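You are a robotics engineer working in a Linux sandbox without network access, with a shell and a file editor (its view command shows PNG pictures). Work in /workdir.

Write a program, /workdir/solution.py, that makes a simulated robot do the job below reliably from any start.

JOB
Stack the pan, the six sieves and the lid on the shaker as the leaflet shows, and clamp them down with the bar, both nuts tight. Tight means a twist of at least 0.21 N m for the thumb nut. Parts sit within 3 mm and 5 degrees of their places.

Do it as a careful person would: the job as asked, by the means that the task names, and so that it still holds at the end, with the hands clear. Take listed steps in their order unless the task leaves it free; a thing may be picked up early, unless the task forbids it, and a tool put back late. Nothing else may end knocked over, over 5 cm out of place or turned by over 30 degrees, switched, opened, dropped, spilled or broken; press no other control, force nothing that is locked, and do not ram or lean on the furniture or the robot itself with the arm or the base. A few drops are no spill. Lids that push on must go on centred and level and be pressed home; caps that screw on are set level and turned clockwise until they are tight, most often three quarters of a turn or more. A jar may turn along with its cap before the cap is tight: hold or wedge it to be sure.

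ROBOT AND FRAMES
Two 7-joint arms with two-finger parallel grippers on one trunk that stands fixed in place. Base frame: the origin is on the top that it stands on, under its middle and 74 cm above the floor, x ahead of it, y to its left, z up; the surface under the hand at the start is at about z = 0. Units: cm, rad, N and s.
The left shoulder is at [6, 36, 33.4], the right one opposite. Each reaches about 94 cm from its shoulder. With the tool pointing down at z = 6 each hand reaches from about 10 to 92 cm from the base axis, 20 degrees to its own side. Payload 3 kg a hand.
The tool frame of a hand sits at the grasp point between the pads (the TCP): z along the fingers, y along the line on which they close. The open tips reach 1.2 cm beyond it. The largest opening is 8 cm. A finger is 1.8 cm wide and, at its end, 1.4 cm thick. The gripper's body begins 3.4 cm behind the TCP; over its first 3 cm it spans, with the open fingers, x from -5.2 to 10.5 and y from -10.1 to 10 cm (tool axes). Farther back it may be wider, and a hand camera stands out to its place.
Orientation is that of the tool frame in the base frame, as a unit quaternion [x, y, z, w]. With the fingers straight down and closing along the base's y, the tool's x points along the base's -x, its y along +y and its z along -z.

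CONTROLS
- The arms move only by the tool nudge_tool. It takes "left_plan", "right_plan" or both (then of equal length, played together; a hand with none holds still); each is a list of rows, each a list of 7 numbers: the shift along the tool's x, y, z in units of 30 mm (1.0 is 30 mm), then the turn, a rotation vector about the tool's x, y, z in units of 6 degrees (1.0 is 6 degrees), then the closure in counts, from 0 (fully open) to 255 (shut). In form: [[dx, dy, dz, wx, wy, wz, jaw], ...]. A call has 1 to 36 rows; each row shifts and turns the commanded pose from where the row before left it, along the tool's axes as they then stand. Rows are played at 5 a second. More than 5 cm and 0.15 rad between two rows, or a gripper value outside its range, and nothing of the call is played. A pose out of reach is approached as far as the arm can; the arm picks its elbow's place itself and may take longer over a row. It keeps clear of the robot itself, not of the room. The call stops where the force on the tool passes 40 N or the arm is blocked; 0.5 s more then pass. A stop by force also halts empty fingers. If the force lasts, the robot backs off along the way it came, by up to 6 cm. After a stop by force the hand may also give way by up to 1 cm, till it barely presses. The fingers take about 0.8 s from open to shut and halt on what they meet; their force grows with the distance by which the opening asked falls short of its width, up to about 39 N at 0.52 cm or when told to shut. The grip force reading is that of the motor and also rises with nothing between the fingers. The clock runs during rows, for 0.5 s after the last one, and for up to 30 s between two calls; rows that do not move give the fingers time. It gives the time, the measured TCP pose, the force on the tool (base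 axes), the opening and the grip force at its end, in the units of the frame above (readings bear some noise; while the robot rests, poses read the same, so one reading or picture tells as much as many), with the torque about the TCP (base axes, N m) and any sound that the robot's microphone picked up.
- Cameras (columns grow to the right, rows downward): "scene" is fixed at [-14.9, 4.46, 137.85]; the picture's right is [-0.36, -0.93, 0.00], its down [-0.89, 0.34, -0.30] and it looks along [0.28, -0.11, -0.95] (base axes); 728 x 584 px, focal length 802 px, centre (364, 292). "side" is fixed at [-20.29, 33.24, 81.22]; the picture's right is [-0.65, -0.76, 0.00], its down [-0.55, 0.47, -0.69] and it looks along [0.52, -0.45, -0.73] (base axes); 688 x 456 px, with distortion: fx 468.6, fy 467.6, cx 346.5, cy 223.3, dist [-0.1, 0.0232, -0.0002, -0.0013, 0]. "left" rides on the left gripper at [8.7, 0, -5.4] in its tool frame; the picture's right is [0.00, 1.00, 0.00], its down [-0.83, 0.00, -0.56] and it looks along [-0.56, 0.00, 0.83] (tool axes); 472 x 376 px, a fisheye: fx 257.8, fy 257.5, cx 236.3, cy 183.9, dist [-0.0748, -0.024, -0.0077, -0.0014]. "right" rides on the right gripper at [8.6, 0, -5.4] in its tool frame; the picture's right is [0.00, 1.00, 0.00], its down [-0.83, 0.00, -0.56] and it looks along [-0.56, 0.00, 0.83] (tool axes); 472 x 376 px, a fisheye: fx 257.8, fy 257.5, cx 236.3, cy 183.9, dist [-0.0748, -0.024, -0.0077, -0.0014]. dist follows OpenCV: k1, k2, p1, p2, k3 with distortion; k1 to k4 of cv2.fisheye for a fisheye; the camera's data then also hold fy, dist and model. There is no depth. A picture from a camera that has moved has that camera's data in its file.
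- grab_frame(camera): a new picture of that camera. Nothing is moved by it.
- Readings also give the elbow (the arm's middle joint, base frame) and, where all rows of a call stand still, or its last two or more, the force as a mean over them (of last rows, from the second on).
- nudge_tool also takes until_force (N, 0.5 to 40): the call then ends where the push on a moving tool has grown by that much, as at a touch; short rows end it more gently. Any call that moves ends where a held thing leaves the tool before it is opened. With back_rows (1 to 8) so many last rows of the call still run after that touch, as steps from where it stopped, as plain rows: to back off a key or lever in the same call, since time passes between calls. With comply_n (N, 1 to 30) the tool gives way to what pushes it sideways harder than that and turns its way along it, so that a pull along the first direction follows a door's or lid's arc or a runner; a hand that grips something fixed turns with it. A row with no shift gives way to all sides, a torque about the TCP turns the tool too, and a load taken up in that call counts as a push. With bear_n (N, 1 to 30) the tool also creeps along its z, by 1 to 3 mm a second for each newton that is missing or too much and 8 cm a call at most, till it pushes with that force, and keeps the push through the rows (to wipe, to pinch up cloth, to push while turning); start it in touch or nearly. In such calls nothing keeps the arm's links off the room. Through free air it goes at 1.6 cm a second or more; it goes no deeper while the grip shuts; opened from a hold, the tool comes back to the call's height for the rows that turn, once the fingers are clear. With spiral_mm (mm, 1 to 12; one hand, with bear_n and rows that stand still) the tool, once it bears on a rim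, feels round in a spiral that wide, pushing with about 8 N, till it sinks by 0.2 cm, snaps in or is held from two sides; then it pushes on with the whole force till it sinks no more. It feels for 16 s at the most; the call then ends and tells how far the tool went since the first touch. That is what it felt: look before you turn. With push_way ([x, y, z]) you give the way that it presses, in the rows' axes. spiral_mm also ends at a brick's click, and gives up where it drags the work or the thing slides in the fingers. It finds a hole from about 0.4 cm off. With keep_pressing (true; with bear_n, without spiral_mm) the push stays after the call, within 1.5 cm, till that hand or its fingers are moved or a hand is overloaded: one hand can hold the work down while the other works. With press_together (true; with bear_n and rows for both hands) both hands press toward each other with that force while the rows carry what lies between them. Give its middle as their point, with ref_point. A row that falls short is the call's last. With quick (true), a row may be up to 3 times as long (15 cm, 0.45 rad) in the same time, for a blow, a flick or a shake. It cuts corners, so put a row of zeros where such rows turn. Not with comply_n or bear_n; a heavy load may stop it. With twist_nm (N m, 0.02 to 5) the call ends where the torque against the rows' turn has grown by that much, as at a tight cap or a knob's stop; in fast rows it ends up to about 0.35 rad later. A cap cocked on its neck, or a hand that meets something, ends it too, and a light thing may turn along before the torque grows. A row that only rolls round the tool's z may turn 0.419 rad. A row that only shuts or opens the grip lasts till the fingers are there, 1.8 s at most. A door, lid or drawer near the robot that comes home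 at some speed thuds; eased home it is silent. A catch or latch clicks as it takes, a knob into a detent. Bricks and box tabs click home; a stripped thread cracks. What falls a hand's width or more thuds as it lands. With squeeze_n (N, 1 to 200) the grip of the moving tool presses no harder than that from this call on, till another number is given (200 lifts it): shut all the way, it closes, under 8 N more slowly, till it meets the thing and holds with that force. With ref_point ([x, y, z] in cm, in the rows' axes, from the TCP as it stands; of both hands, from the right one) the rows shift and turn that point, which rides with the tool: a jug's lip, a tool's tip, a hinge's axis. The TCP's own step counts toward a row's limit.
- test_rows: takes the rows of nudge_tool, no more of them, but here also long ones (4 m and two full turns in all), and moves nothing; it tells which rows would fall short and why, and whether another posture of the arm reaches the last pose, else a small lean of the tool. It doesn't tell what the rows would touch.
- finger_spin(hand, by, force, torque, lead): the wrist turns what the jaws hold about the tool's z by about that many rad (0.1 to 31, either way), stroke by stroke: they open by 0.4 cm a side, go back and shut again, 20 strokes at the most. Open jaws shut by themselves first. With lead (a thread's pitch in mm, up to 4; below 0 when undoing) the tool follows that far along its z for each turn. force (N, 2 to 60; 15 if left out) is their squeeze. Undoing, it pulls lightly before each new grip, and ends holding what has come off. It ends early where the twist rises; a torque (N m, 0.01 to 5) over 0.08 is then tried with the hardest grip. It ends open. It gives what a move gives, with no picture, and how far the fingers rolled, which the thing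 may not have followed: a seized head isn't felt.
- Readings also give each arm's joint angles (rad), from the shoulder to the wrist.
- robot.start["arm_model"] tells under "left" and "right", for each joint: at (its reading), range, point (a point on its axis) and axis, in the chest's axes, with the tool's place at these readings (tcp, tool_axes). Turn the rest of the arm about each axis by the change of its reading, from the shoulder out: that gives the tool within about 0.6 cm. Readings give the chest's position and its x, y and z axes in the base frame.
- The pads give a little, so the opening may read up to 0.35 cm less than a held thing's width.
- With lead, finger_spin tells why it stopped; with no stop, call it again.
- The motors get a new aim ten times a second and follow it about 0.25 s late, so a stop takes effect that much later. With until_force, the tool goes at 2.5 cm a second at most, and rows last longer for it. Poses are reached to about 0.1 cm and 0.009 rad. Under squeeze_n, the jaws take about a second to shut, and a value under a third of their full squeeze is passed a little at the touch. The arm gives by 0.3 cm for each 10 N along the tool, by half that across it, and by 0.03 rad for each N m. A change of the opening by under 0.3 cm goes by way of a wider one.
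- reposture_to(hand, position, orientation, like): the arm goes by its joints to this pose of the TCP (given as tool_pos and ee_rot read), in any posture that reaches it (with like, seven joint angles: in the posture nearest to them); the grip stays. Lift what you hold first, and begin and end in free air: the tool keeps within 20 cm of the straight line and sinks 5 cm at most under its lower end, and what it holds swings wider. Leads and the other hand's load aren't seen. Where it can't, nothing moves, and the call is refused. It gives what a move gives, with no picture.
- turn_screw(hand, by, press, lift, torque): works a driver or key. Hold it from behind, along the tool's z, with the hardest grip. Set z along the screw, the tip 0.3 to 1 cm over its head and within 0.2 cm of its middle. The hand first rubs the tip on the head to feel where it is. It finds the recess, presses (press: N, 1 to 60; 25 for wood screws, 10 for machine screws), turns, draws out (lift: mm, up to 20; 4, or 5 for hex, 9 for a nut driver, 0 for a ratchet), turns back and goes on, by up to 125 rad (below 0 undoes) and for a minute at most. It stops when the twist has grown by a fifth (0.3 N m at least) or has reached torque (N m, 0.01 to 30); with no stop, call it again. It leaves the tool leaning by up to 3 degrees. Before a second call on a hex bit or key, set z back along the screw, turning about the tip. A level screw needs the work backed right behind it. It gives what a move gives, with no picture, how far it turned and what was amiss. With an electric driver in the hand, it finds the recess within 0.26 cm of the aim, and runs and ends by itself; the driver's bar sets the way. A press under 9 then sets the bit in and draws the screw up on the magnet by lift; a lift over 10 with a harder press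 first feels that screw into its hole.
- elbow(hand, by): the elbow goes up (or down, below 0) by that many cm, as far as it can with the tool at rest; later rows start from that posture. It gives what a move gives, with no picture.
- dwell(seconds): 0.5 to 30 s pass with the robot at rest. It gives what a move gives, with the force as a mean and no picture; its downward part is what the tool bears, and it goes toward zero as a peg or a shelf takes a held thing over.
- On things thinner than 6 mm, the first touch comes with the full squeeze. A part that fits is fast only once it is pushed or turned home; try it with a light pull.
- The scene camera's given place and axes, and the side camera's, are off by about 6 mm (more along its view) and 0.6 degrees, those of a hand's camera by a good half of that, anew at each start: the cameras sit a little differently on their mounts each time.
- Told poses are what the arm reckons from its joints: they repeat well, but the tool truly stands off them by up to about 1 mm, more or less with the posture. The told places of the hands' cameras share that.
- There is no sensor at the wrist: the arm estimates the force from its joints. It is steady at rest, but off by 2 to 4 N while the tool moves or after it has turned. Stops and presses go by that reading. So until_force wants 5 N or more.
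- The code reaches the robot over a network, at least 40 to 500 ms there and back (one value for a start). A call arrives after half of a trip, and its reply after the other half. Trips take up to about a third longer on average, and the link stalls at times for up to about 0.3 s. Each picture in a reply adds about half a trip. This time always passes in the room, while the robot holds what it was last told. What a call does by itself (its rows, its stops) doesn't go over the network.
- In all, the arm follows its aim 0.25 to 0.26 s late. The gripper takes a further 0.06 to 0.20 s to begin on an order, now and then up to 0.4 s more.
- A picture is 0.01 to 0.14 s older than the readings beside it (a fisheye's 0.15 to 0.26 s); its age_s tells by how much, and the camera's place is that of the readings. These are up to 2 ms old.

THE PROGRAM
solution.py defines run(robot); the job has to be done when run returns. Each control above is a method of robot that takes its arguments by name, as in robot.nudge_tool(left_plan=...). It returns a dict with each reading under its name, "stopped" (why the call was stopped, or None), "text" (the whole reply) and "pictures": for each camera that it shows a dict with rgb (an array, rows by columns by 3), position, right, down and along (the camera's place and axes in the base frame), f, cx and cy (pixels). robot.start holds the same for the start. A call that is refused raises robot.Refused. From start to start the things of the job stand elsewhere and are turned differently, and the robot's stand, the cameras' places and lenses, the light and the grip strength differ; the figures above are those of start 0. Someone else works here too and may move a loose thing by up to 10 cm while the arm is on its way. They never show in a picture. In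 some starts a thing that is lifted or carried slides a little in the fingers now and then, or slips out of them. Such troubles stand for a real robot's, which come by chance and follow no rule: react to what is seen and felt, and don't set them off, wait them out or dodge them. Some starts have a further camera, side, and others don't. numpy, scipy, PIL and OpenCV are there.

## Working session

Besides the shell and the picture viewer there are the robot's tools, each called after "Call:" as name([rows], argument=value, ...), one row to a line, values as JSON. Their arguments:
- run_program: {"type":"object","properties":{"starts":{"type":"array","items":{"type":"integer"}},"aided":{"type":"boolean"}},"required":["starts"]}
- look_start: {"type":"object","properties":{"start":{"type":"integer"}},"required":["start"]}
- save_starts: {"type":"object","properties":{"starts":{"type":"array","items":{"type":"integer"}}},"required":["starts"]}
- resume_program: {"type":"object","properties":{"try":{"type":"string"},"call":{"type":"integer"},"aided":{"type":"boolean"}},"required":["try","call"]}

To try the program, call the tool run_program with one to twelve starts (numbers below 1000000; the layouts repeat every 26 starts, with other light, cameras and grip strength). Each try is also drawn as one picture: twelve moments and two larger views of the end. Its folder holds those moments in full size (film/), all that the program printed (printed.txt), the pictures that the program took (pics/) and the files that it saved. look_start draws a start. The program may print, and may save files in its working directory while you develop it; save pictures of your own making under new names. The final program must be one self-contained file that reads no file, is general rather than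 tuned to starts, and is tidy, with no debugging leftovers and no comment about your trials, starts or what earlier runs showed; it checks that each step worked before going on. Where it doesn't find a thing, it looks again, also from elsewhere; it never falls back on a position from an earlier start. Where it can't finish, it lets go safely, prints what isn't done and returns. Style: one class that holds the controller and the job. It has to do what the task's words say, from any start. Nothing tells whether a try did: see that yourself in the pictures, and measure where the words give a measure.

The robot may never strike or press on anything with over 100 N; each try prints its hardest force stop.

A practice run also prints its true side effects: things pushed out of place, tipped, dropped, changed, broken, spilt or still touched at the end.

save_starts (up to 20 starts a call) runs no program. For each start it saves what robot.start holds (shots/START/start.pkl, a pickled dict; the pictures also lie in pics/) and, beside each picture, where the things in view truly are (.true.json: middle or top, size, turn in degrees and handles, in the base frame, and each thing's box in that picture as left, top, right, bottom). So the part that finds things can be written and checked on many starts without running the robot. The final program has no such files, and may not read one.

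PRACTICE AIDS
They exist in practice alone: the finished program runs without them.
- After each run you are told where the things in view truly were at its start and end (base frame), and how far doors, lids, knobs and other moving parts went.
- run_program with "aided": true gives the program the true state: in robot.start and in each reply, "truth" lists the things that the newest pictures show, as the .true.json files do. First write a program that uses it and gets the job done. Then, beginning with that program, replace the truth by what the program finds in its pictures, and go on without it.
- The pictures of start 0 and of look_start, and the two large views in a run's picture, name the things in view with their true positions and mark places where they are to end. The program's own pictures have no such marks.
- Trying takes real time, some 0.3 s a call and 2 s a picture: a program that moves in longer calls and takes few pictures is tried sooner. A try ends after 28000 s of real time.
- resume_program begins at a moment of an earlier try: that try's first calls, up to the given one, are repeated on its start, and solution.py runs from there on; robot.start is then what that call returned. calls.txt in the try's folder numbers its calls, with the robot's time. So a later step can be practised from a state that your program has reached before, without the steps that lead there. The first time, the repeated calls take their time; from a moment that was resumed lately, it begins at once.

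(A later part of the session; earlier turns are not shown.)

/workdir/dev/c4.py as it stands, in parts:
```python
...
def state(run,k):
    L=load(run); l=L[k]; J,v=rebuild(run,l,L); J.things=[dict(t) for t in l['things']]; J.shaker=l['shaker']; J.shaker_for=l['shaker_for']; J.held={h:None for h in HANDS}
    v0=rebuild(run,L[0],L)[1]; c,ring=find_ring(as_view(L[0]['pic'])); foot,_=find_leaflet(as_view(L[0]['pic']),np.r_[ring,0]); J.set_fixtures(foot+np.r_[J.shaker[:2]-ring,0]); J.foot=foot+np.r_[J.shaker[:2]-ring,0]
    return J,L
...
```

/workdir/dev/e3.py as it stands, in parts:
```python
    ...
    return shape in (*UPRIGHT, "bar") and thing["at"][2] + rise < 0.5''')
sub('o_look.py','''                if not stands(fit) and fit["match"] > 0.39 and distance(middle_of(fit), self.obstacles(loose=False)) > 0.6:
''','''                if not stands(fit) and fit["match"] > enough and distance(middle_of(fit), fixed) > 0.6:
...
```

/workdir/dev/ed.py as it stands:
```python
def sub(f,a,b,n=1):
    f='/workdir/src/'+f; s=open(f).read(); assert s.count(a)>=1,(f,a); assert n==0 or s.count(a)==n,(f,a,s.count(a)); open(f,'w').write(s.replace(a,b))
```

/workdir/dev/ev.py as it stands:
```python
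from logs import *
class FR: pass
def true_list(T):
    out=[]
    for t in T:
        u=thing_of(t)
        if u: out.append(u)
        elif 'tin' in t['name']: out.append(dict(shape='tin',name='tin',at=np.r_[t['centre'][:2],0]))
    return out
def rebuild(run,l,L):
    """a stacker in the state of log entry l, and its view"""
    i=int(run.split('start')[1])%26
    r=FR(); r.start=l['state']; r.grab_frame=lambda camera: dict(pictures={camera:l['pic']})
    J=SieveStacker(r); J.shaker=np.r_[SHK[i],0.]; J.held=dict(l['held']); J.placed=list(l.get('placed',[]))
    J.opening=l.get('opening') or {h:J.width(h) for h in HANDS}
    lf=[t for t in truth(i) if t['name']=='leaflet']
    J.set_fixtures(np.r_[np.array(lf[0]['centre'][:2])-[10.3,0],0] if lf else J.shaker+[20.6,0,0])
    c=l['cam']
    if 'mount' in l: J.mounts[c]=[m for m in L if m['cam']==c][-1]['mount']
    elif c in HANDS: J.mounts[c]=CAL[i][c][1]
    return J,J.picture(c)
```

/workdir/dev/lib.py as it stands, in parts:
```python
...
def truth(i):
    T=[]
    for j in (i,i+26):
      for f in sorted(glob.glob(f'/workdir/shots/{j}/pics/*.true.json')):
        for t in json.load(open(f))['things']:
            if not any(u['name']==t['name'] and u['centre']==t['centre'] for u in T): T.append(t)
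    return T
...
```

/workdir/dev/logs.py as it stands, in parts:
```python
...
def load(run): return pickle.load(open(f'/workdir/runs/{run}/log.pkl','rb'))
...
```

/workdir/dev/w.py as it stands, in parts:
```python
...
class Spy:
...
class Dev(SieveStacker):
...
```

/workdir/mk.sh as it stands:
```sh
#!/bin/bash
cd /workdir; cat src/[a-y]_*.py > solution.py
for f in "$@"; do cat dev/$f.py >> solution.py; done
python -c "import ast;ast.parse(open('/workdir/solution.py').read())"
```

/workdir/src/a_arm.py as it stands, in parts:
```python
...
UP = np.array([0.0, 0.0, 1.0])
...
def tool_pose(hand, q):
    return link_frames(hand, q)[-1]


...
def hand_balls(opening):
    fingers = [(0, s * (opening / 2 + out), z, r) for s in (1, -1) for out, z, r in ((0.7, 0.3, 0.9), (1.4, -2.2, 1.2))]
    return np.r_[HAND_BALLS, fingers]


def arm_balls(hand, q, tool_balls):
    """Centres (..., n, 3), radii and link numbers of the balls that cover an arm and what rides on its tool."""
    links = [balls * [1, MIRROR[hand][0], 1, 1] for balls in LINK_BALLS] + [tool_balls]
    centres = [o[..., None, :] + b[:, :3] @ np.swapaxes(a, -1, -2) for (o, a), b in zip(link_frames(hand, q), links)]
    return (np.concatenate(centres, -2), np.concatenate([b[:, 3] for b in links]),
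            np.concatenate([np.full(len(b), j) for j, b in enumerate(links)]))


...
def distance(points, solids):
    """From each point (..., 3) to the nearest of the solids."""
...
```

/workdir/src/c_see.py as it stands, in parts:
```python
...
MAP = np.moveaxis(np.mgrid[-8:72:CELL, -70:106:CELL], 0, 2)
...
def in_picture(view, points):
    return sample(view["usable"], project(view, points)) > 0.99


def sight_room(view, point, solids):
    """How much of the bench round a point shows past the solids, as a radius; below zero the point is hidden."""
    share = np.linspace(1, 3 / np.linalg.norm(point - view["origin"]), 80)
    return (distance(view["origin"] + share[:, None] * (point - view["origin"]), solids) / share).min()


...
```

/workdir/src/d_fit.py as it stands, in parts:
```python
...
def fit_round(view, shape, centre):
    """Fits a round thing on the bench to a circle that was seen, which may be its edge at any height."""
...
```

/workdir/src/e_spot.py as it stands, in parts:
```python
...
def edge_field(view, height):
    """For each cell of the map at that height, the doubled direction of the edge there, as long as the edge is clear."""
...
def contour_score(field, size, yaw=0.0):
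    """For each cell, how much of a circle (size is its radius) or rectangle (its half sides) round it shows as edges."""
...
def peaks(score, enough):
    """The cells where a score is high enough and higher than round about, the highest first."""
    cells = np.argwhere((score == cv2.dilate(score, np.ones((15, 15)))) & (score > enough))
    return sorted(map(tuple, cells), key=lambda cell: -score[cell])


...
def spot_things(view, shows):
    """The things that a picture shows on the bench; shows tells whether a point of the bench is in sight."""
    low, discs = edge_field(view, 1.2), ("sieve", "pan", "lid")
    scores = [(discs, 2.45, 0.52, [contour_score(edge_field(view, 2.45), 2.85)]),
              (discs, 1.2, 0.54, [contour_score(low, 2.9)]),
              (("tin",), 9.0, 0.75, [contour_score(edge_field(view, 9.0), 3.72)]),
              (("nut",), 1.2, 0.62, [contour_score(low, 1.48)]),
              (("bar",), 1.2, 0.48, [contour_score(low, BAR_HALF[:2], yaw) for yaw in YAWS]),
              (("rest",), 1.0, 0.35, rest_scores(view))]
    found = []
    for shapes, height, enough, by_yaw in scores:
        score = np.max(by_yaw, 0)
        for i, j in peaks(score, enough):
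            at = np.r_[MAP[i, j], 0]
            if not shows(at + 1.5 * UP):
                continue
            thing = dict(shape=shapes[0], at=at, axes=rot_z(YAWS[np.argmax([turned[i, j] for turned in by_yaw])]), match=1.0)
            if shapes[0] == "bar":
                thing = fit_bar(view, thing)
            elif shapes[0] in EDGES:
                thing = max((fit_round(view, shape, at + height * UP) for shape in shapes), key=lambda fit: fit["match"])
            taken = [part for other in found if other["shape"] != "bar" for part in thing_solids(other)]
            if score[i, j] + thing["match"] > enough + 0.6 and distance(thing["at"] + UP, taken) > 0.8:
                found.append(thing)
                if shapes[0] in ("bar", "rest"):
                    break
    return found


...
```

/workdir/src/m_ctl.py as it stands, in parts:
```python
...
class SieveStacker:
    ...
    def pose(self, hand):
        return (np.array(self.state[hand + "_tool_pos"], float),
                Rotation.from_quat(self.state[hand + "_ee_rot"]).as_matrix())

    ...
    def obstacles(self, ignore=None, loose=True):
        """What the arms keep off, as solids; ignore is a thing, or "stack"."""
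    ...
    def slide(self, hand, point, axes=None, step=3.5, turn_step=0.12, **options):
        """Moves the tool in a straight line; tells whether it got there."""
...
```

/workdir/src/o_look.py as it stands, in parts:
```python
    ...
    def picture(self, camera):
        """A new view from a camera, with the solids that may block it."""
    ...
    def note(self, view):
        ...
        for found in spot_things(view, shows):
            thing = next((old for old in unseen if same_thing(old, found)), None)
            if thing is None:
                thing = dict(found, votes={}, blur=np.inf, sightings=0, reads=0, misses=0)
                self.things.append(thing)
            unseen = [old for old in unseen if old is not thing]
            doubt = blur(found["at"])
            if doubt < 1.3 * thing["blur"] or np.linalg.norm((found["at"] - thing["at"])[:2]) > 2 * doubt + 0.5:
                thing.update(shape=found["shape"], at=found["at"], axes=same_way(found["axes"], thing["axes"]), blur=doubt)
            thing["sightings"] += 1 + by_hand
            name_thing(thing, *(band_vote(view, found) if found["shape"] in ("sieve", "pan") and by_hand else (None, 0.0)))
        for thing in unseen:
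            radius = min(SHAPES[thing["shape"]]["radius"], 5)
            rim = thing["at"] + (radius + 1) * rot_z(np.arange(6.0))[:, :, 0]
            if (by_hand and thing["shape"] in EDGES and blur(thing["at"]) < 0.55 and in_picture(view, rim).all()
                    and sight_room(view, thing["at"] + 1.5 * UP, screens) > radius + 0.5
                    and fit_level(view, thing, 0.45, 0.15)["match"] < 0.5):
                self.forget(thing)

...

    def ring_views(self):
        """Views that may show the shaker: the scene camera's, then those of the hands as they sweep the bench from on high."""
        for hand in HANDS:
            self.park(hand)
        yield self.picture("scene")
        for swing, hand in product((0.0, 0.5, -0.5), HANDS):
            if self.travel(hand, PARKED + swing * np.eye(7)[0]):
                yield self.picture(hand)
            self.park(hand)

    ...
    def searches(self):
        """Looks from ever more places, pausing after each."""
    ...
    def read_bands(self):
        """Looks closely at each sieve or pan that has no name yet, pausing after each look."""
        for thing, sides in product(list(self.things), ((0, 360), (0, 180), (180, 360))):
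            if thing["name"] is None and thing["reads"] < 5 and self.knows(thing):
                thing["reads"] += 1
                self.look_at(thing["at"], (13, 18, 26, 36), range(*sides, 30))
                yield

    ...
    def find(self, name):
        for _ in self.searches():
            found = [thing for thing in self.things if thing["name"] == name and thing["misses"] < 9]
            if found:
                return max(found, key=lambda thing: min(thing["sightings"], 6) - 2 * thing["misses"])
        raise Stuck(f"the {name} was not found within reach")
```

View /workdir/v/a.png

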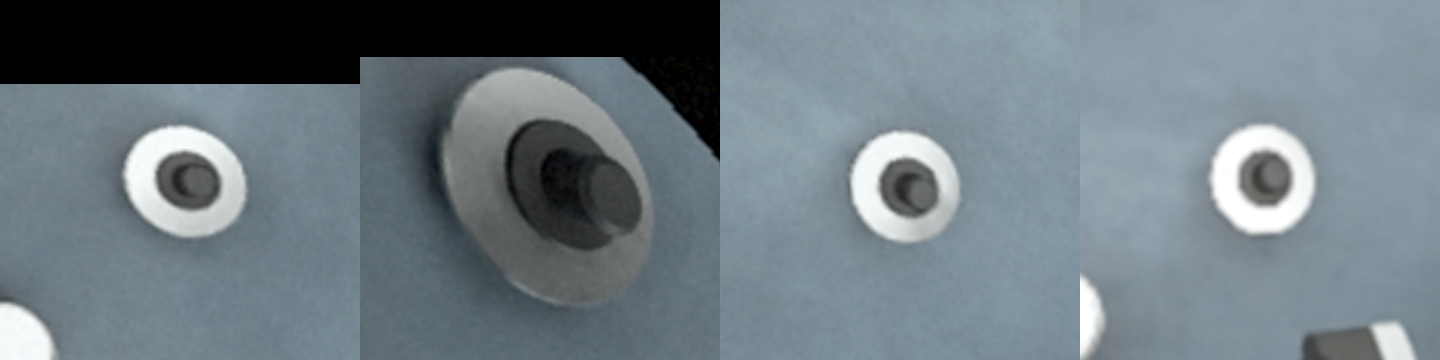

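```bash
cd /workdir/dev; cat > e1.py <<'E'
from ed import sub
sub('e_spot.py','''(("nut",), 1.2, 0.62,''','''(("nut", "lid"), 1.2, 0.62,''')
sub('o_look.py','''blur=doubt)
            thing["sightings"]''','''blur=doubt)
            elif found["shape"] != thing["shape"] and {found["shape"], thing["shape"]} != {"sieve", "pan"}:
                thing["blur"] *= 1.5
            thing["sightings"]''')
sub('o_look.py','''        for _ in self.searches():
            found = [thing for thing in self.things if thing["name"] == name and thing["misses"] < 9]
            if found:
                return max(found, key=lambda thing: min(thing["sightings"], 6) - 2 * thing["misses"])
''','''        """The likeliest thing of that name; where a whole search shows none, all things are named afresh."""
        for _ in range(2):
            for _ in self.searches():
                found = [thing for thing in self.things if thing["name"] == name and thing["misses"] < 9]
                if found:
                    return max(found, key=lambda thing: min(thing["sightings"], 6) - 2 * thing["misses"])
            for thing in self.things:
                thing.update(name=None, votes={}, blur=np.inf, reads=0)
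''')
sub('o_look.py','Looks closely at each sieve or pan that has no name yet','Looks closely at each thing that has no name yet')
E
python e1.py; cat ../src/m_ctl.py ../src/n_plan.py
```

```text
class Stuck(Exception):
    """The job can't go on."""


class SieveStacker:
    """Drives the two arms and does the job."""

    def __init__(self, robot):
        self.robot = robot
        self.state = robot.start
        self.aim = {hand: self.pose(hand) for hand in HANDS}
        self.opening = {hand: 8.0 for hand in HANDS}
        self.held = {hand: None for hand in HANDS}
        self.things = []
        self.fixtures = pole_solids()
        self.mounts = {camera: np.zeros(6) for camera in (*HANDS, "scene")}
        self.shaker = None
        self.shaker_for = {}
        self.failed = []
        self.placed = []
        self.seats = {}
        self.working = None
        self.fell_at = None
        self.trail = {hand: [] for hand in HANDS}

    # ------------------------------------------------------------ readings

    def joints(self, hand):
        return np.array(self.state[hand + "_joint angles"], float)

    def pose(self, hand):
        return (np.array(self.state[hand + "_tool_pos"], float),
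                Rotation.from_quat(self.state[hand + "_ee_rot"]).as_matrix())

    def width(self, hand):
        return self.state[hand + "_width"]

    def stopped_by(self, words):
        return words in (self.state["stopped"] or "")

    # ------------------------------------------------------------ free room

    def obstacles(self, ignore=None, loose=True):
        """What the arms keep off, as solids; ignore is a thing, or "stack"."""
        solids = self.fixtures + [s for thing in self.things if loose and thing is not ignore for s in thing_solids(thing)]
        if self.placed and ignore != "stack":
            top = max(SEAT[name] for name in self.placed) + 3
            half = (1.5, STUD_SPAN if "bar" in self.placed else 1.5, top - 1.3)
            solids.append(solid(np.r_[self.shaker[:2], 0], half, 1.3, rot_z(self.shaker[2])))
        return solids

    def tool_balls(self, hand):
        """The hand, its fingers and what they hold."""
        load = self.held[hand]
        return np.r_[hand_balls(SHAPES[load["shape"]]["width"]), load_balls(load)] if load else hand_balls(self.opening[hand])

    def clearance(self, hand, q, solids, tool_balls, other_q=PARKED, slack=0.0):
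        """The room to spare in each of the postures q (..., 7); below zero the arm comes too near something.

        The links behind the wrist may use up slack of their gaps.
        """
        centres, radii, link = arm_balls(hand, q, tool_balls)
        radii = radii - slack * (link < 5)
        fingers = np.arange(len(link)) >= len(link) - len(tool_balls) + len(HAND_BALLS)
        room = np.minimum(distance(centres, solids), np.where(fingers, np.inf, centres[..., 2]))
        room -= radii + np.where(fingers, FINGER_GAP, np.take(LINK_GAP, link))
        others, other_radii, _ = arm_balls(OTHER[hand], other_q, hand_balls(8))
        far, near = link >= 5, link < 2
        return np.minimum.reduce([
            room[..., link > 0].min(-1),
            ball_gaps(centres, radii, others, other_radii + OTHER_GAP),
            ball_gaps(centres[..., far, :], radii[far], centres[..., near, :], radii[near] + SELF_GAP),
            ball_gaps(centres[..., link >= 3, :], radii[link >= 3], FOOT_BALLS[:, :3], FOOT_BALLS[:, 3])])

    def approaches(self, goals, solids, tool_balls, lines=((0, 0, 0),)):
        """Ways to come in a straight line to one of the goals, roughly the best first.

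        A goal is a dict with hand, point, axes and cost. A way adds the shift (back) and the turn to where that
        line begins, the posture there (top) and that at the goal (end). Each of the lines to try is a rise, a level
        shift square to the jaws and a change of the lean.
        """
        choices = []
        balls = np.reshape([goal["point"] + tool_balls[:, :3] @ goal["axes"].T for goal in goals], (-1, len(tool_balls), 3))
        off_feet = ball_gaps(balls, tool_balls[:, 3], FOOT_BALLS[:, :3], FOOT_BALLS[:, 3]) > 0
        for goal, room in zip(goals, (distance(balls, solids) - tool_balls[:, 3]).min(1) * off_feet):
            if room > FINGER_GAP:
                q = postures(goal["hand"], goal["point"], goal["axes"])
                q = q[np.argsort(strain(q))[:60:3]]
                setbacks = sum(2 * (abs(q - way["end"]).max(1) < 1.0) for way in self.failed if way["hand"] == goal["hand"])
                choices += [(cost, goal, row) for cost, row in zip(strain(q) + goal["cost"] + 2 / (0.3 + room) + setbacks, q)]
        choices.sort(key=lambda choice: choice[0])
        for first in range(0, min(len(choices), 1800), 60):
            ways = []
            for hand in HANDS:
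                batch = [choice for choice in choices[first:first + 60] if choice[1]["hand"] == hand]
                q = np.reshape([choice[2] for choice in batch], (-1, 7))
                left = np.flatnonzero(self.clearance(hand, q, solids, tool_balls) > 0)
                for rank, (rise, aside, lean) in enumerate(lines):
                    if not len(left):
                        break
                    jaws = np.array([batch[k][1]["axes"][:, 1] for k in left])
                    back, turn = rise * UP + aside * np.cross(jaws, UP), -lean * jaws
                    path = follow(hand, q[left], back, turn, steps=int(np.linalg.norm(back[0]) / 2.5) + 1)
                    room = self.clearance(hand, path, solids, tool_balls).min(0)
                    good = (room > 0) & within_limits(path).all(0) & within_limits(path[-1], at_rest=True)
                    for k in np.flatnonzero(good):
                        cost, goal, _ = batch[left[k]]
                        cost += (strain(path[:, k]).max() / 2 + 0.2 * rank + 0.3 / (0.5 + room[k])
                                 + 0.05 * abs(path[-1, k] - self.joints(hand)).sum())
                        ways.append(dict(goal, back=back[k], turn=turn[k], top=path[-1, k], end=path[0, k], cost=cost))
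                    left = left[~good]
            yield from sorted(ways, key=lambda way: way["cost"])

    def line_is_free(self, hand, point, axes, ignore=None):
        start, start_axes = self.aim[hand]
        path = follow(hand, self.joints(hand)[None], point - start, turn_between(start_axes, axes))
        balls = hand_balls(self.opening[hand] or self.width(hand))
        return self.clearance(hand, path, self.obstacles(ignore), balls, slack=0.6).min() > -0.25

    def route(self, hand, goal, ceiling):
        """Postures that lead the arm to the goal along free straight lines in its joints, or None.

        The tool keeps under the ceiling, and a load is kept roughly upright.
        """
        solids, tool_balls = self.obstacles() + [solid((0, 0, -10), (300, 300, 0), 10 + ROUTE_FLOOR)], self.tool_balls(hand)
        nodes = ends = np.array([self.joints(hand), goal])

        def room(q):
            return self.clearance(hand, q, solids, tool_balls, self.joints(OTHER[hand]))

        def upright(q):
            tcp, axes = tool_pose(hand, q)
            return (axes[..., 2, 2] < steepest) & (tcp[..., 2] < ceiling)

        end_room, (end_tcp, end_axes) = np.minimum(room(ends) - 0.2, ROUTE_GAP), tool_pose(hand, ends)
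        steepest = max(-0.2 if self.held[hand] else 0.5, *(end_axes[:, 2, 2] + 0.15))
        vias = [[swing, lean, 0, bend, 0, np.pi - lean - bend + tip, ends[:, 6].mean()] for swing in np.linspace(-1.5, 1.5, 7)
                for lean, bend, tip in ((-0.2, 1.9, 0), (0.3, 1.3, 0), (-0.8, 2.1, 0.3))]
        for shift in ((0, 0, 12), (10, 0, 10), (8, 8, 8), (8, -8, 8)):
            vias += list(follow(hand, ends, shift, steps=3)[-1])
        vias, tested, chance = np.array(vias + self.trail[hand][-6:]), {}, np.random.default_rng(len(self.failed))
        for spread in (0.25, 0.4, 0.6, 0.6):
            nodes = np.r_[nodes, vias[within_limits(vias, at_rest=True) & upright(vias) & (room(vias) > ROUTE_GAP)][:50]]
            lengths = np.linalg.norm((nodes[:, None] - nodes) * [1, 1, 1, 1, 0.5, 0.5, 0.1], axis=2) + 0.5
            for _ in range(50):
                for (a, b), free in tested.items():
                    lengths[a, b] = lengths[b, a] = lengths[a, b] * free
                reach, before = dijkstra(lengths, indices=1, return_predecessors=True)
                if np.isinf(reach[0]):
                    break
                stops = [0]
                while stops[-1] != 1:
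                    stops.append(before[stops[-1]])
                for a, b in zip(stops, stops[1:]):
                    if (a, b) not in tested:
                        path = np.linspace(nodes[a], nodes[b], int(abs(nodes[a] - nodes[b]).max() / 0.06) + 2)
                        away = np.linalg.norm(tool_pose(hand, path)[0][:, None] - end_tcp, axis=2)
                        spare = np.minimum((end_room + np.maximum(away - 10, 0) / 10).min(1), ROUTE_GAP)
                        tested[a, b] = upright(path[1:]).all() and (room(path) > spare).all()
                    if not tested[a, b]:
                        break
                else:
                    return nodes[stops[1:]]
            share = np.clip(chance.uniform(-0.5, 1.5, (400, 1)), 0, 1)
            vias = ends[0] + share * (ends[1] - ends[0]) + chance.normal(0, spread, (400, 7))
        return None

    # ------------------------------------------------------------ moves

    def take_reply(self, hand, reply):
        self.state = reply
        if self.held[hand] and (self.stopped_by("left the tool") or self.width(hand) < 0.5):
            print(f"The {self.held[hand]['shape']} slipped out of the {hand} hand.")
            self.held[hand], self.fell_at = None, self.pose(hand)[0]

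    def nudge(self, hand, rows, **options):
        jaw = 255 if self.opening[hand] == 0 else round(255 * (1 - self.opening[hand] / 8))
        plan = [[float(v) for v in row] + [jaw] for row in rows]
        self.take_reply(hand, self.robot.nudge_tool(**{hand + "_plan": plan}, **options))

    def slide(self, hand, point, axes=None, step=3.5, turn_step=0.12, **options):
        """Moves the tool in a straight line; tells whether it got there."""
        start, start_axes = self.aim[hand]
        axes = start_axes if axes is None else axes
        shift, turn = point - start, turn_between(start_axes, axes)
        count = int(min(35, max(np.linalg.norm(shift) / step, np.linalg.norm(turn) / turn_step))) + 1
        passed = rot_vec(np.outer(np.arange(count) / count, turn)) @ start_axes
        self.nudge(hand, np.c_[shift @ passed / 3, turn @ passed / np.radians(6)] / count, **options)
        now, now_axes = self.pose(hand)
        there = (not self.state["stopped"] and np.linalg.norm(now - point) < 0.6
                 and np.linalg.norm(turn_between(now_axes, axes)) < 0.05)
        self.aim[hand] = (np.array(point, float), axes) if there else (now, now_axes)
        return there

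    def set_opening(self, hand, opening, **options):
        self.opening[hand] = opening
        self.nudge(hand, np.zeros((1, 6)), **options)

    def swing(self, hand, q, halvings=2):
        """Moves the arm by its joints to a posture close by, in shorter steps where the robot refuses."""
        point, axes = tool_pose(hand, q)
        try:
            self.take_reply(hand, self.robot.reposture_to(hand=hand, position=point.tolist(), like=q.tolist(),
                                                          orientation=Rotation.from_matrix(axes).as_quat().tolist()))
        except self.robot.Refused:
            return halvings > 0 and all(self.swing(hand, stop, halvings - 1) for stop in ((self.joints(hand) + q) / 2, q))
        there = not self.state["stopped"] and np.linalg.norm(self.pose(hand)[0] - point) < 0.6
        self.aim[hand] = (point, axes) if there else self.pose(hand)
        return there and abs(self.joints(hand) - q).max() < 0.45

    def travel(self, hand, goal):
        """Takes the arm through free air to a posture; tells whether it got there."""
        stops = self.route(hand, goal, 42) if self.held[hand] else None
        if stops is None:
            stops = self.route(hand, goal, np.inf)
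        for stop in () if stops is None else stops:
            start = self.joints(hand)
            self.trail[hand].append(start)
            count = int((abs(stop - start) / [1.1, 1.1, 1.1, 1.1, 1.4, 1.4, 3.0]).max()) + 1
            if not all(self.swing(hand, q) for q in np.linspace(start, stop, count + 1)[1:]):
                return False
        return stops is not None

    def park(self, hand):
        return any(abs(self.joints(hand) - PARKED).max() < 0.2 or self.travel(hand, PARKED) for _ in range(2))

    def reach(self, ways):
        """Takes an arm to the top of the first of the ways that it can get to, and returns that way."""
        loads, known = dict(self.held), len(self.failed)
        for way in islice(ways, 40):
            hand = way["hand"]
            if any(old["hand"] == hand and abs(old["top"] - way["top"]).max() < 0.3 for old in self.failed[known:]):
                continue
            there = self.park(OTHER[hand]) and self.travel(hand, way["top"])
            if self.held[hand] is not loads[hand]:
                return None
            if there:
                return way
            self.failed.append(way)
            if len(self.failed) > known + 6:
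                break
        return None

    # ------------------------------------------------------------ choosing views, grips and spots

    def view_ways(self, target, heights, hands, yaws):
        """Ways to a pose from which a hand's camera looks aslant at a target."""
        goals = []
        for hand, height, yaw, slant in product(hands, heights, np.radians(yaws), (0.6, 0.9, 0.3)):
            point = np.r_[target[:2], height] - (slant * (height + 5.4 - target[2]) - 8.7) * rot_z(yaw)[:, 0]
            cost = height / 10 + 4 * abs(slant - 0.7) + 0.5 * (hand != self.working)
            goals.append(dict(hand=hand, point=point, axes=tool_axes(yaw), cost=cost))
        return self.approaches(goals, self.obstacles(), hand_balls(8))

    def seat_place(self, hand, name, offset=0.0):
        """Where a part's underside belongs, as that arm reckons it."""
        shaker = self.shaker_for.get(hand, self.shaker)
        return np.r_[shaker[:2], SEAT[name]] + offset * rot_z(shaker[2])[:, 1]

    def seat_ways(self, hand, name, load, offset=0.0):
        """Ways to bring a load down on its seat on the shaker; offset is along the line of the rods."""
        at, goals = self.seat_place(hand, name, offset), []
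        for yaw in np.radians((90, -90) if name == "bar" else (54, 126, -54, -126, 0, 180)):
            point, axes = tool_for(load, at, rot_z(self.shaker[2] + yaw))
            goals.append(dict(hand=hand, point=point, axes=axes, cost=0.0, yaw=self.shaker[2] + yaw))
        balls = hand_balls(SHAPES[load["shape"]]["width"] + 1.2)
        return self.approaches(goals, self.obstacles("stack"), balls, [(HOVER - goals[0]["point"][2], 0, 0)])

    def seat_cost(self, hand, name, load, offset):
        """How well this hand could seat a part gripped so; None where it can't."""
        key = (hand, name, load["lean"], load["shift"], offset)
        if key not in self.seats:
            way = next(self.seat_ways(hand, name, load, offset), None)
            self.seats[key] = way and way["cost"]
        return self.seats[key]

    def grip_ways(self, thing, name, offset, direct):
        """Ways to grip a thing: so that it can go directly on to its seat, or else anyhow."""
        shape = thing["shape"]
        leans, shifts, rolls = GRIPS[shape if shape in GRIPS else "disc"][not direct]
        spins = (0, 180) if shape in BARS else range(0, 360, 15 if direct else 10)
        opening, solids, goals = SHAPES[shape]["opening"], self.obstacles(thing), []
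        for hand, lean, shift, roll in product(HANDS, np.radians(leans), shifts, np.radians(rolls)):
            load = held_as(shape, lean, shift)
            onward = self.seat_cost(hand, name, load, offset) if direct else 0.0
            if onward is not None:
                cost = onward + 2.5 * abs(lean) + 0.3 * abs(shift) + 0.5 * (hand != self.working)
                grip = dict(hand=hand, cost=cost, load=load, roll=roll, floor=0.05, opening=opening, direct=direct)
                goals += [grip_goal(thing, dict(grip, spin=spin)) for spin in np.radians(spins)]
        goals = [dict(goal, cost=goal["cost"] + 8 * abs(goal["axes"][2, 1])) for goal in goals if takes_hold(thing, goal)]
        ways = self.approaches(goals, solids, hand_balls(opening), GRIP_LINES)
        return (way for way in ways if moves_freely(thing, way["back"], solids))

    def drag_ways(self, thing, name, offset):
        """Ways to press the shut fingers on a flat thing and to pull it along the bench to where it can be gripped."""
        shape, solids, body, goals = thing["shape"], self.obstacles(thing), load_balls(thing), []
        if shape not in DRAGS or thing["at"][2] > 0.35:
            return
        spins = np.radians(range(0, 360, 15))
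        for hand, lean, shift, spin in product(HANDS, (0, -0.25, 0.25, -0.5, 0.5), DRAGS[shape], spins):
            load = held_as(shape, lean)
            load["at"] -= shift * load["axes"] @ rot_z(-spin)[:, 0]
            goals.append(grip_goal(thing, dict(hand=hand, cost=5 * abs(lean), load=load, spin=spin, roll=0, opening=0,
                                               floor=SHAPES[shape]["height"])))
        ways = list(islice(self.approaches(goals, solids, hand_balls(0), GRIP_LINES), 60))
        for direct, length, yaw in product((True, False) if ways else (), (7, 14, 21), np.radians(range(0, 360, 10))):
            pull = length * rot_z(yaw)[:, 0]
            if (moves_freely(thing, pull, solids) and (distance(body[:, :3] + pull, solids) - body[:, 3]).min() > 2
                    and next(self.grip_ways(dict(thing, at=thing["at"] + pull), name, offset, direct), None)):
                for way in ways:
                    hand = way["hand"]
                    path = follow(hand, follow(hand, way["top"][None], -way["back"], -way["turn"])[-1], pull)
                    if within_limits(path).all() and self.clearance(hand, path, solids, hand_balls(0)).min() > 0:
                        yield dict(way, pull=pull)
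                        break

    def pick_ways(self, thing, name, offset):
        """An awkward direct grip gives way to lifting the thing to a better spot; where grips fail, it is dragged."""
        drags = self.drag_ways(thing, name, offset)
        if thing["misses"] > 2:
            yield from islice(drags, 2)
        first = list(islice(self.grip_ways(thing, name, offset, True), 4))
        easy = [way for way in first if way["cost"] < AWKWARD or thing.get("shifted")]
        yield from chain(easy, islice(self.grip_ways(thing, name, offset, False), 4), first[len(easy):], drags)

    def spot_ways(self, hand, name=None, offset=0.0):
        """Ways to set the load down on a free spot; with a name, one from which it can be taken on to that seat."""
        load, solids = self.held[hand], self.obstacles()
        spots = at_height(np.mgrid[-10:20:4, -40:44:4].reshape(2, -1).T + self.shaker[:2], 0.0)
        free = np.minimum(distance(spots + 2 * UP, solids), 12)
        reach = np.array([np.linalg.norm(spots[:, :2] - SHOULDER[h][:2], axis=1) for h in HANDS])
        awkward = (np.maximum(38 - reach, 0) + np.maximum(reach - 70, 0)).sum(0)
        for k in np.argsort(awkward / 2 - free)[:25]:
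            if free[k] < SHAPES[load["shape"]]["radius"] + 2:
                continue
            goals = []
            for yaw in np.radians(np.arange(0, 360, 30)):
                point, axes = tool_for(load, spots[k], rot_z(yaw))
                goals.append(dict(hand=hand, point=point, axes=axes, cost=0.0, at=spots[k], yaw=yaw))
            for way in islice(self.approaches(goals, solids, hand_balls(SHAPES[load["shape"]]["opening"]), GRIP_LINES[:2]), 1):
                there = dict(shape=load["shape"], at=spots[k], axes=rot_z(way["yaw"] * (load["shape"] == "bar")))
                if name is None or next(self.grip_ways(there, name, offset, True), None):
                    yield dict(way, thing=there)
```

```bash
cd /workdir/runs; cat 049_start174/printed.txt | tail; grep -n -i -B6 -A6 "force" 049_start174/moves.txt | grep -i -B6 -A6 "drag" | head -60; cat ../dev/w.py
```

```text
NOTAKE purple 93; FALLEN ok sieve [ 36.5 -23.9   1.4] tilt 1 0.67 pic 24
NOTAKE red 229; NOTAKE red 232; SLID red 249 [0.26 0.   0.99] [-0.  2. -0.]
FELT 261 4 True [0.   0.16 0.11]
STOP stopped in row 19 (left hand): the force on the tool passed its limit at 40 N (the reading 298 nudge [44.17, 3.23, 2.6]
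DRAG bar 300 [43.48 15.93 -0.11] [ -0. -14.   0.] [43.36  6.64 -0.11] lean -0.25
NOTAKE bar 302; FELT 343 2 True [ 0.14 -0.01  0.01]
NUT True [16, 16, 8] [0.5]
NUT True [20, 20, 17] [0.5]
The stack is built and clamped.
clock 1145 calls 410 pics 70 cpu 137
456-296 nudge l [44.33, 12.53, 4.52] w 0.0 F [0.3, -3.0, 3.5] t562 dt3.9  
457:297 nudge l [44.3, 12.5, 2.61] w 0.0 F [-0.9, -0.2, 0.1] t566 dt3.9 stopped in row 16 (left hand): the force on the tool changed by as much as was asked; the  
458:298 nudge l [44.17, 3.23, 2.6] w 0.0 F [-0.1, 1.4, 0.1] t570 dt4.4 stopped in row 19 (left hand): the force on the tool passed its limit at 40 N (the reading 
459:!! STOP stopped in row 19 (left hand): the force on the tool passed its limit at 40 N (the reading 298 nudge [44.17, 3.23, 2.6]
460-299 nudge l [44.15, 3.28, 4.05] w 0.0 F [-0.9, 0.5, -0.3] t571 dt0.8  
461-300 nudge l [44.29, 12.55, 4.08] w 0.0 F [-0.7, 1.8, 0.3] t572 dt1.2  
462-!! DRAG bar 300 [43.48 15.93 -0.11] [ -0. -14.   0.] [43.36  6.64 -0.11] lean -0.25
463-301 nudge l [44.25, 12.55, 9.62] w 0.0 F [1.0, -0.3, 0.5] t573 dt1.3  
464-302 nudge l [44.28, 12.52, 30.57] w 0.0 F [-1.2, 0.1, -0.9] t575 dt1.9  
465-TAKE bar False
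--
485-314 nudge l [30.96, 16.41, 29.47] w 3.18 F [-0.8, 0.0, -1.4] t598 dt0.9  
486-315 PIC 60 left seat


# ======== DEV WRAPPER
import pickle, time, traceback, sys
np.set_printoptions(precision=2, suppress=True, linewidth=170)
MOVES=[]; LOG=[]; MOV=open('moves.txt','w'); KEY=[]
def say(*a): print(*a,file=MOV,flush=True)
def key(*a): say('!!',*a); print(*a)
class Spy:
    def __init__(s,r): s.r=r; s.start=r.start; s.Refused=r.Refused; s.clock=0; s.n=0; s.truth=None
    def __getattr__(s,n):
        def f(**k):
            s.n+=1
            try: o=getattr(s.r,n)(**k)
            except s.Refused as e:
                say(s.n,'REFUSED',n,e,{a:np.round(b,2) if isinstance(b,list) else b for a,b in k.items() if 'plan' not in a}); s.bad=s.__dict__.get('bad',0)+1
                if s.bad>200: raise SystemExit
                raise
            if n!='grab_frame':
                h=k.get('hand') or ('left' if 'left_plan' in k else 'right')
                t=[l for l in o['text'].split('\n') if not l.startswith(('left_','right_','chest','clock','hardest press','stops so far')) and 'joints allow' not in l and not l.startswith('stopped in')]
                x=f" dq{abs(np.array(o[h+'_joint angles'])-k['like']).max():.2f}" if 'like' in k else ''
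                MOVES.append((s.n,n,h,k,o[h+'_joint angles'],o[OTHER[h]+'_joint angles'],o['stopped']))
                say(s.n,n[:5],h[0],o[h+'_tool_pos'],'w',o[h+'_width'],'F',o[h+'_force'],f"t{o['clock']:.0f} dt{o['clock']-s.clock:.1f}"+x,(o['stopped'] or '')[:90],t or ''); s.clock=o['clock']
                if 'out of reach' in o['text']: key('LIMIT',s.n)
                if o['stopped'] and 'until_force' not in k and 'twist_nm' not in k and n!='finger_spin': key('DROP' if 'left the tool' in o['stopped'] else 'STOP '+o['stopped'][:90],s.n,n[:5],o[h+'_tool_pos'])
                if any(w in o['text'] for w in('thud','crack','click')): key('SOUND',s.n,t)
            else: s.last=o
            return o
        return f
def brief(t): return f"{t.get('name') or '?'}{t['at'][:2].round(1)}"
def plain(d): return d and {k:v for k,v in d.items() if k!='thing'}
class Dev(SieveStacker):
    def picture(s,c):
        v=super().picture(c); r=s.robot.last; tag=sys._getframe(1).f_code.co_name
        if tag=='look': tag=sys._getframe(2).f_code.co_name
        LOG.append(dict(cam=c,tag=tag,call=s.robot.n,pic=r['pictures'][c],state={k:x for k,x in s.state.items() if k not in('pictures','truth')},truth=r.get('truth'),aim=dict(s.aim),held={h:plain(x) for h,x in s.held.items()},shaker=s.shaker,shaker_for=dict(s.shaker_for),mount=s.mounts[c].copy(),things=[dict(t) for t in s.things],placed=list(s.placed),opening=dict(s.opening)))
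        say(s.robot.n,'PIC',len(LOG)-1,c,tag); return v
    def tru(s,name,at):
        T=[t for t in LOG[-1]['truth'] or [] if name in t['name'] and 'rest' not in t['name']]
        if not T: return ''
        t=min(T,key=lambda t:np.linalg.norm(t['centre']-at)); return f"TRUE-fit {(t['centre']-at).round(2)} tilt {t.get('tilt')}"
    def note(s,v):
        a=list(s.things); super().note(v)
        say('   note +',[brief(t) for t in s.things if not any(t is u for u in a)],'-',[brief(t) for t in a if not s.knows(t)])
    def locate_shaker(s):
        o=super().locate_shaker(); say('SHAKER',o,s.shaker_for,s.mounts,[brief(t) for t in s.things]); return o
    def find(s,n):
        t=super().find(n); say('FIND',n,t and brief(t),t and t.get('votes'),t and t.get('misses')); return t
    def reach(s,w):
        t0=time.process_time(); w=super().reach(w); who=sys._getframe(1).f_code.co_name
        say('REACH',who,w and (w['hand'],w['point'],'lean',w.get('load') and round(np.degrees(w['load']['lean'])),w.get('direct'),w['back'],round(w['cost'],1)),f'cpu {time.process_time()-t0:.1f}')
        if not w and who!='calibrate_hand': key('NOREACH',who,s.robot.n)
        return w
    def examine(s,h,t):
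        o=super().examine(h,t); say('EXAMINE',o,brief(t),t['at'],s.tru(t['name'] or 'sieve',t['at']+t['axes'][:,2]*SHAPES[t['shape']]['height']/2)); return o
    def take(s,t,w):
        n=t['name']; o=super().take(t,w); say('TAKE',n,o)
        if not o: print('NOTAKE',n,s.robot.n,end='; '); say('!! NOTAKE',n)
        return o
    def drag(s,h,t,w):
        a=t['at'].copy(); super().drag(h,t,w); key('DRAG',t['name'],s.robot.n,a,w['pull'],t['at'],'lean',w['load']['lean'])
    def check_load(s,h,v):
        a=dict(s.held[h]); super().check_load(h,v); b=s.held[h]; tp,ta=s.pose(h)
        say('LOAD match',round(b['match'],2),'slid',b['at']-a['at'],np.degrees(turn_between(a['axes'],b['axes'])),s.tru(b['thing']['name'],tp+ta@(b['at']+b['axes'][:,2]*SHAPES[b['shape']]['height']/2)))
        if abs(b['at']-a['at']).max()>0.25: key('SLID',b['thing']['name'],s.robot.n,b['at']-a['at'],np.degrees(turn_between(a['axes'],b['axes'])).round(0))
    def aim_at_seat(s,h,n,off,v):
        at=super().aim_at_seat(h,n,off,v); say('AIM',n,at,at-s.seat_place(h,n,off)); return at
    def feel_for_seat(s,h,p,c):
        n=s.robot.n; o=super().feel_for_seat(h,p,c); say('TOUCH',o,s.pose(h)[0]-p)
        if s.robot.n>n+2: key('FELT',s.robot.n,(s.robot.n-n)//3+1,o,s.pose(h)[0]-p)
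        return o
    def inspect_seat(s,h,n,at,*a):
        p,ok=super().inspect_seat(h,n,at,*a)
        m=p and (p['at']-at,'tilt',round(np.degrees(np.arccos(min(p['axes'][2,2],1))),1),'match',round(p['match'],2))
        say('INSPECT',n,round(ok,2),m,s.tru(n,at+UP*SHAPES[shape_of(n)]['height']/2))
        if ok>1 and n!='nut': key('UNSEATED',n,s.robot.n,m)
        return p,ok
    def set_aside(s,h,*a):
        if s.held[h]: key('ASIDE',s.held[h]['thing']['name'],s.robot.n)
        return super().set_aside(h,*a)
    def wring(s,*a):
        o=super().wring(*a); s.tw=getattr(s,'tw',[])+[round(float(o),2)]; say('WRING',o); return o
    def screw_down(s,*a):
        s.tw=[]; s.sp=[]; o=super().screw_down(*a); key('NUT',o,s.sp,s.tw); return o
    def spin(s,*a,**k):
        o=super().spin(*a,**k); s.sp.append(round(o[0])); return o
def run(robot):
    J=Dev(Spy(robot)); t0=time.process_time()
    if PREP: PREP(J)
    try: J.run()
    except Exception: key(traceback.format_exc()[-1200:])
    finally:
        key('clock',round(J.state['clock']),'calls',J.robot.n,'pics',len(LOG),'cpu',round(time.process_time()-t0))
        pickle.dump(LOG,open('log.pkl','wb')); pickle.dump(MOVES,open('moves.pkl','wb'))
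PREP=None
_ff=fit_fallen
def fit_fallen(views,shape,centre):
    fit=_ff(views,shape,centre); mid=middle_of(fit)
    T=[t for l in LOG[-4:] for t in l['truth'] or []]; t=T and min(T[::-1],key=lambda t:np.linalg.norm(t['centre']-mid))
    key('FALLEN','ok' if stands(fit) else 'WRONG',fit['shape'],mid.round(1),'tilt',round(np.degrees(np.arccos(min(fit['axes'][2,2],1)))),round(fit['match'],2),'pic',len(LOG),*(('TRUE',t['name'],(t['centre']-mid).round(1),t['tilt']) if t else ()))
    return fit
_fb=fit_fallen_bar
def fit_fallen_bar(views,centre):
    fit=_fb(views,centre); mid=middle_of(fit)
    T=[t for l in LOG[-4:] for t in l['truth'] or [] if t['name']=='clamp bar']; t=T and T[-1]
    key('FALLEN','ok' if stands(fit) else 'WRONG',fit['shape'],mid.round(1),'pitch/roll',np.degrees(np.arcsin(fit['axes'][2,:2])).round(),round(fit['match'],2),'pic',len(LOG),*(('TRUE',(t['centre']-mid).round(1),t.get('tilt')) if t else ()))
    return fit
```

```bash
cd /workdir/dev; cat > d32.py <<'E'
from ev import *
for run,call in (('049_start174',298),('047_start122',None)):
    L=load(run); M=pickle.load(open(f'/workdir/runs/{run}/moves.pkl','rb'))
    ms=[m for m in M if m[6] and '40 N' in m[6]]
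    for m in ms:
        print(run,m[0],m[6])
        k=max(i for i,l in enumerate(L) if l['call']<m[0])
        J,v=rebuild(run,L[k],L); J.things=L[k]['things']
        print([(t['name'],t['at'].round(1).tolist()) for t in J.things], 'pics',k,k+1)
        for mm in M:
            if m[0]-2<=mm[0]<=m[0]+1:
                h=mm[2]; q=np.array(mm[4]); c,r,link=arm_balls(h,q,hand_balls(0))
                S=J.obstacles(loose=False)
                out=[]
                for i,s in enumerate(S):
                    d=distance(c,[s])-r
                    if d.min()<4: out.append((i,int(link[d.argmin()]),round(d.min(),1)))
                print(mm[0],q,tool_pose(h,q)[0],tool_pose(h,q)[1][:,2],out)
        print(np.round(m[3][h+'_plan'][0],3),len(m[3][h+'_plan']))
E
python d32.py; cat ../src/a_arm.py | sed -n 1,189p | grep -n "GAP\|BALLS" | head -20
```

```text
049_start174 298 stopped in row 19 (left hand): the force on the tool passed its limit at 40 N (the readings are from after the stop); the commanded pose is now the measured one
[('tin', [65.0, -28.5, 0.0]), ('nut', [48.5, -17.6, 0.0]), ('nut', [25.2, -21.9, 0.0]), ('bar', [43.5, 15.8, -0.1]), ('rest', [42.8, 39.5, 0.0])] pics 57 58
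296 [ 0.58  0.38 -0.04  2.41  0.35  0.55  0.46] [44.34 12.51  4.55] [-0.23 -0.05 -0.97] [(5, 4, np.float64(1.8)), (13, 6, np.float64(3.9)), (14, 5, np.float64(3.3))]
297 [ 0.56  0.43 -0.03  2.4   0.37  0.51  0.44] [44.32 12.6   2.6 ] [-0.23 -0.05 -0.97] [(5, 4, np.float64(1.3)), (13, 6, np.float64(2.9)), (14, 5, np.float64(2.3))]
298 [0.68 0.52 0.01 2.24 0.35 0.56 0.62] [44.15  3.3   2.59] [-0.22 -0.05 -0.97] [(13, 6, np.float64(3.1))]
299 [0.68 0.48 0.   2.25 0.34 0.58 0.63] [44.16  3.26  4.11] [-0.22 -0.05 -0.97] [(13, 6, np.float64(3.8))]
[  0.04  -0.17   0.01   0.     0.     0.   255.  ] 26
047_start122 267 stopped in row 4 (left hand): the force on the tool passed its limit at 40 N (the readings are from after the stop); the commanded pose is now the measured one
[('tin', [64.8, -28.2, 0.0]), ('nut', [48.7, -17.5, 0.0]), ('nut', [25.2, -21.9, 0.0]), ('bar', [43.5, 15.9, -0.0]), ('rest', [42.2, 40.0, 0.0])] pics 53 54
265 [0.39 0.38 0.12 2.42 0.24 0.54 0.53] [44.18 12.64  4.46] [-0.24 -0.06 -0.97] [(5, 4, np.float64(1.3)), (13, 6, np.float64(3.9)), (14, 4, np.float64(2.6))]
266 [0.43 0.43 0.09 2.4  0.27 0.5  0.51] [44.27 12.55  2.65] [-0.23 -0.06 -0.97] [(5, 4, np.float64(0.9)), (13, 6, np.float64(2.9)), (14, 4, np.float64(2.0))]
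267 [0.44 0.44 0.09 2.39 0.26 0.5  0.53] [44.23 11.59  2.58] [-0.23 -0.05 -0.97] [(5, 4, np.float64(0.9)), (13, 6, np.float64(3.0)), (14, 5, np.float64(2.3))]
268 [0.45 0.4  0.09 2.4  0.26 0.53 0.54] [44.21 11.48  4.15] [-0.23 -0.05 -0.97] [(5, 4, np.float64(1.3)), (13, 6, np.float64(3.8)), (14, 5, np.float64(3.0))]
[  0.04  -0.17   0.01   0.     0.     0.   255.  ] 26
28:LINK_BALLS = [np.array(balls, float) for balls in (
36:LINK_GAP = (0.0, 2.0, 3.5, 3.5, 1.0, 0.7, 0.6)
37:HAND_BALLS = np.array([(0, y, -5.2, 1.9) for y in np.linspace(-8.6, 8.6, 9)]
42:FOOT_BALLS = np.array([(x, y, z, r) for y in (36, -36)
47:FINGER_GAP, SELF_GAP, OTHER_GAP, ROUTE_GAP, ROUTE_FLOOR = 0.25, 1.5, 2.0, 1.5, 4.5
154:    return np.r_[HAND_BALLS, fingers]
159:    links = [balls * [1, MIRROR[hand][0], 1, 1] for balls in LINK_BALLS] + [tool_balls]
```

```bash
cd /workdir/dev; cat > d33.py <<'E'
from ev import *
import os,sys
runs=sorted(os.path.basename(r) for r in glob.glob('/workdir/runs/049_*'))[int(sys.argv[1])::2]
R=[]
for run in runs:
    L=load(run); i=int(run.split('start')[1])%26
    T=[t for t in true_list(truth(i)) if t['name'] in('nut','lid')]
    for k,l in enumerate(L[:50:2]):
        if l['tag'] not in('take','examine','calibrate_hand','searches','look_at','set_aside','ring_views'): continue
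        J,v=rebuild(run,l,L)
        sc=None
        for t in T:
            at=t['at']+1.2*UP
            if not in_picture(v,at[None]).all() or sight_room(v,at,v['arms']+J.obstacles(loose=False))<0: continue
            if v['model']=='fisheye' and np.linalg.norm(at-v['origin'])**2/(100*v['origin'][2])>1.3: continue
            if sc is None: sc=contour_score(edge_field(v,1.2),1.48)
            for c in peaks(sc,0.62):
                if np.linalg.norm(MAP[c]-at[:2])<2:
                    a,b=(fit_round(v,s,np.r_[MAP[c],1.2])['match'] for s in('nut','lid'))
                    R.append((t['name'],a,b))
                    if (t['name']=='nut')!=(a>b): print(run,2*k,l['cam'],t['name'],round(a,2),round(b,2))
for n in('nut','lid'):
    d=np.array([a-b for m,a,b in R if m==n]); print(n,len(d),np.percentile(d,[0,5,50,95,100]))
E
(python d33.py 0 > o0.txt & python d33.py 1 > o1.txt; wait); cat o0.txt o1.txt; cat mkres.py
```

```text
nut 92 [0.14 0.34 0.48 0.6  0.65]
lid 49 [-0.38 -0.31 -0.18 -0.11 -0.04]
049_start148 4 left lid 0.57 0.52
nut 79 [0.18 0.33 0.48 0.58 0.62]
lid 52 [-0.45 -0.36 -0.21 -0.05  0.05]
"""python mkres.py RUN K : writes dev/res.py, which restores the state of log entry K; prints the call to resume at"""
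from c4 import *
import base64
run,k=sys.argv[1],int(sys.argv[2]); J,L=state(run,k); l=L[k]
J.things=[dict(t,misses=0,reads=0) for t in J.things]
mounts={c:([m['mount'] for m in L if m['cam']==c] or [np.zeros(6)])[-1] for c in ('left','right','scene')}
mounts['scene']=([m['mount'] for m in L[1:] if m['cam']=='scene'] or [np.zeros(6)])[-1]
S=dict(shaker=J.shaker,shaker_for=J.shaker_for,fixtures=J.fixtures,things=J.things,placed=J.placed,mounts=mounts,opening=l['opening'])
open('res.py','w').write(f'''
import base64
def PREP(J):
    global STEPS
    J.__dict__.update(pickle.loads(base64.b64decode({base64.b64encode(pickle.dumps(S))!r})))
    J.locate_shaker=lambda:None; done=len(J.placed); inst=J.install; cnt=[0]
    def install(n,o):
        cnt[0]+=1
        if cnt[0]>done: inst(n,o)
    J.install=install
''')
print(l['call'],l['tag'],J.placed,l['held'])
```

```bash
cd /workdir; cat > dev/dragx.py <<'E'

def run(robot):
    J=Dev(Spy(robot)); h='left'; J.opening[h]=0
    p0,ax=J.pose(h)
    for mode in ('pos','bear'):
        for sign in (-1,1,-1,1,-1,1):
            p=J.pose(h)[0]
            J.slide(h,np.r_[p[:2],p0[2]+0.8],ax)
            J.slide(h,np.r_[p[:2],p0[2]-1],ax,step=0.15,until_force=6)
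            a=J.pose(h)[0]; goal=np.r_[p0[0],p0[1]-(13 if sign<0 else 1),a[2]]
            if mode=='pos':
                J.slide(h,a-0.25*UP); f0=J.state[h+'_force']
                J.slide(h,goal-0.25*UP,step=0.55)
            else:
                f0=0; J.slide(h,goal,step=0.55,bear_n=8)
            print(mode,a,f0,J.pose(h)[0],J.state[h+'_force'],J.state['stopped'])
        if mode=='pos':
            p=J.pose(h)[0]; J.slide(h,p+5*UP); J.picture(h); J.slide(h,p+UP)
    J.slide(h,J.pose(h)[0]+8*UP); J.picture(h)
E
./mk.sh w dragx
```

```text
(no output)
```

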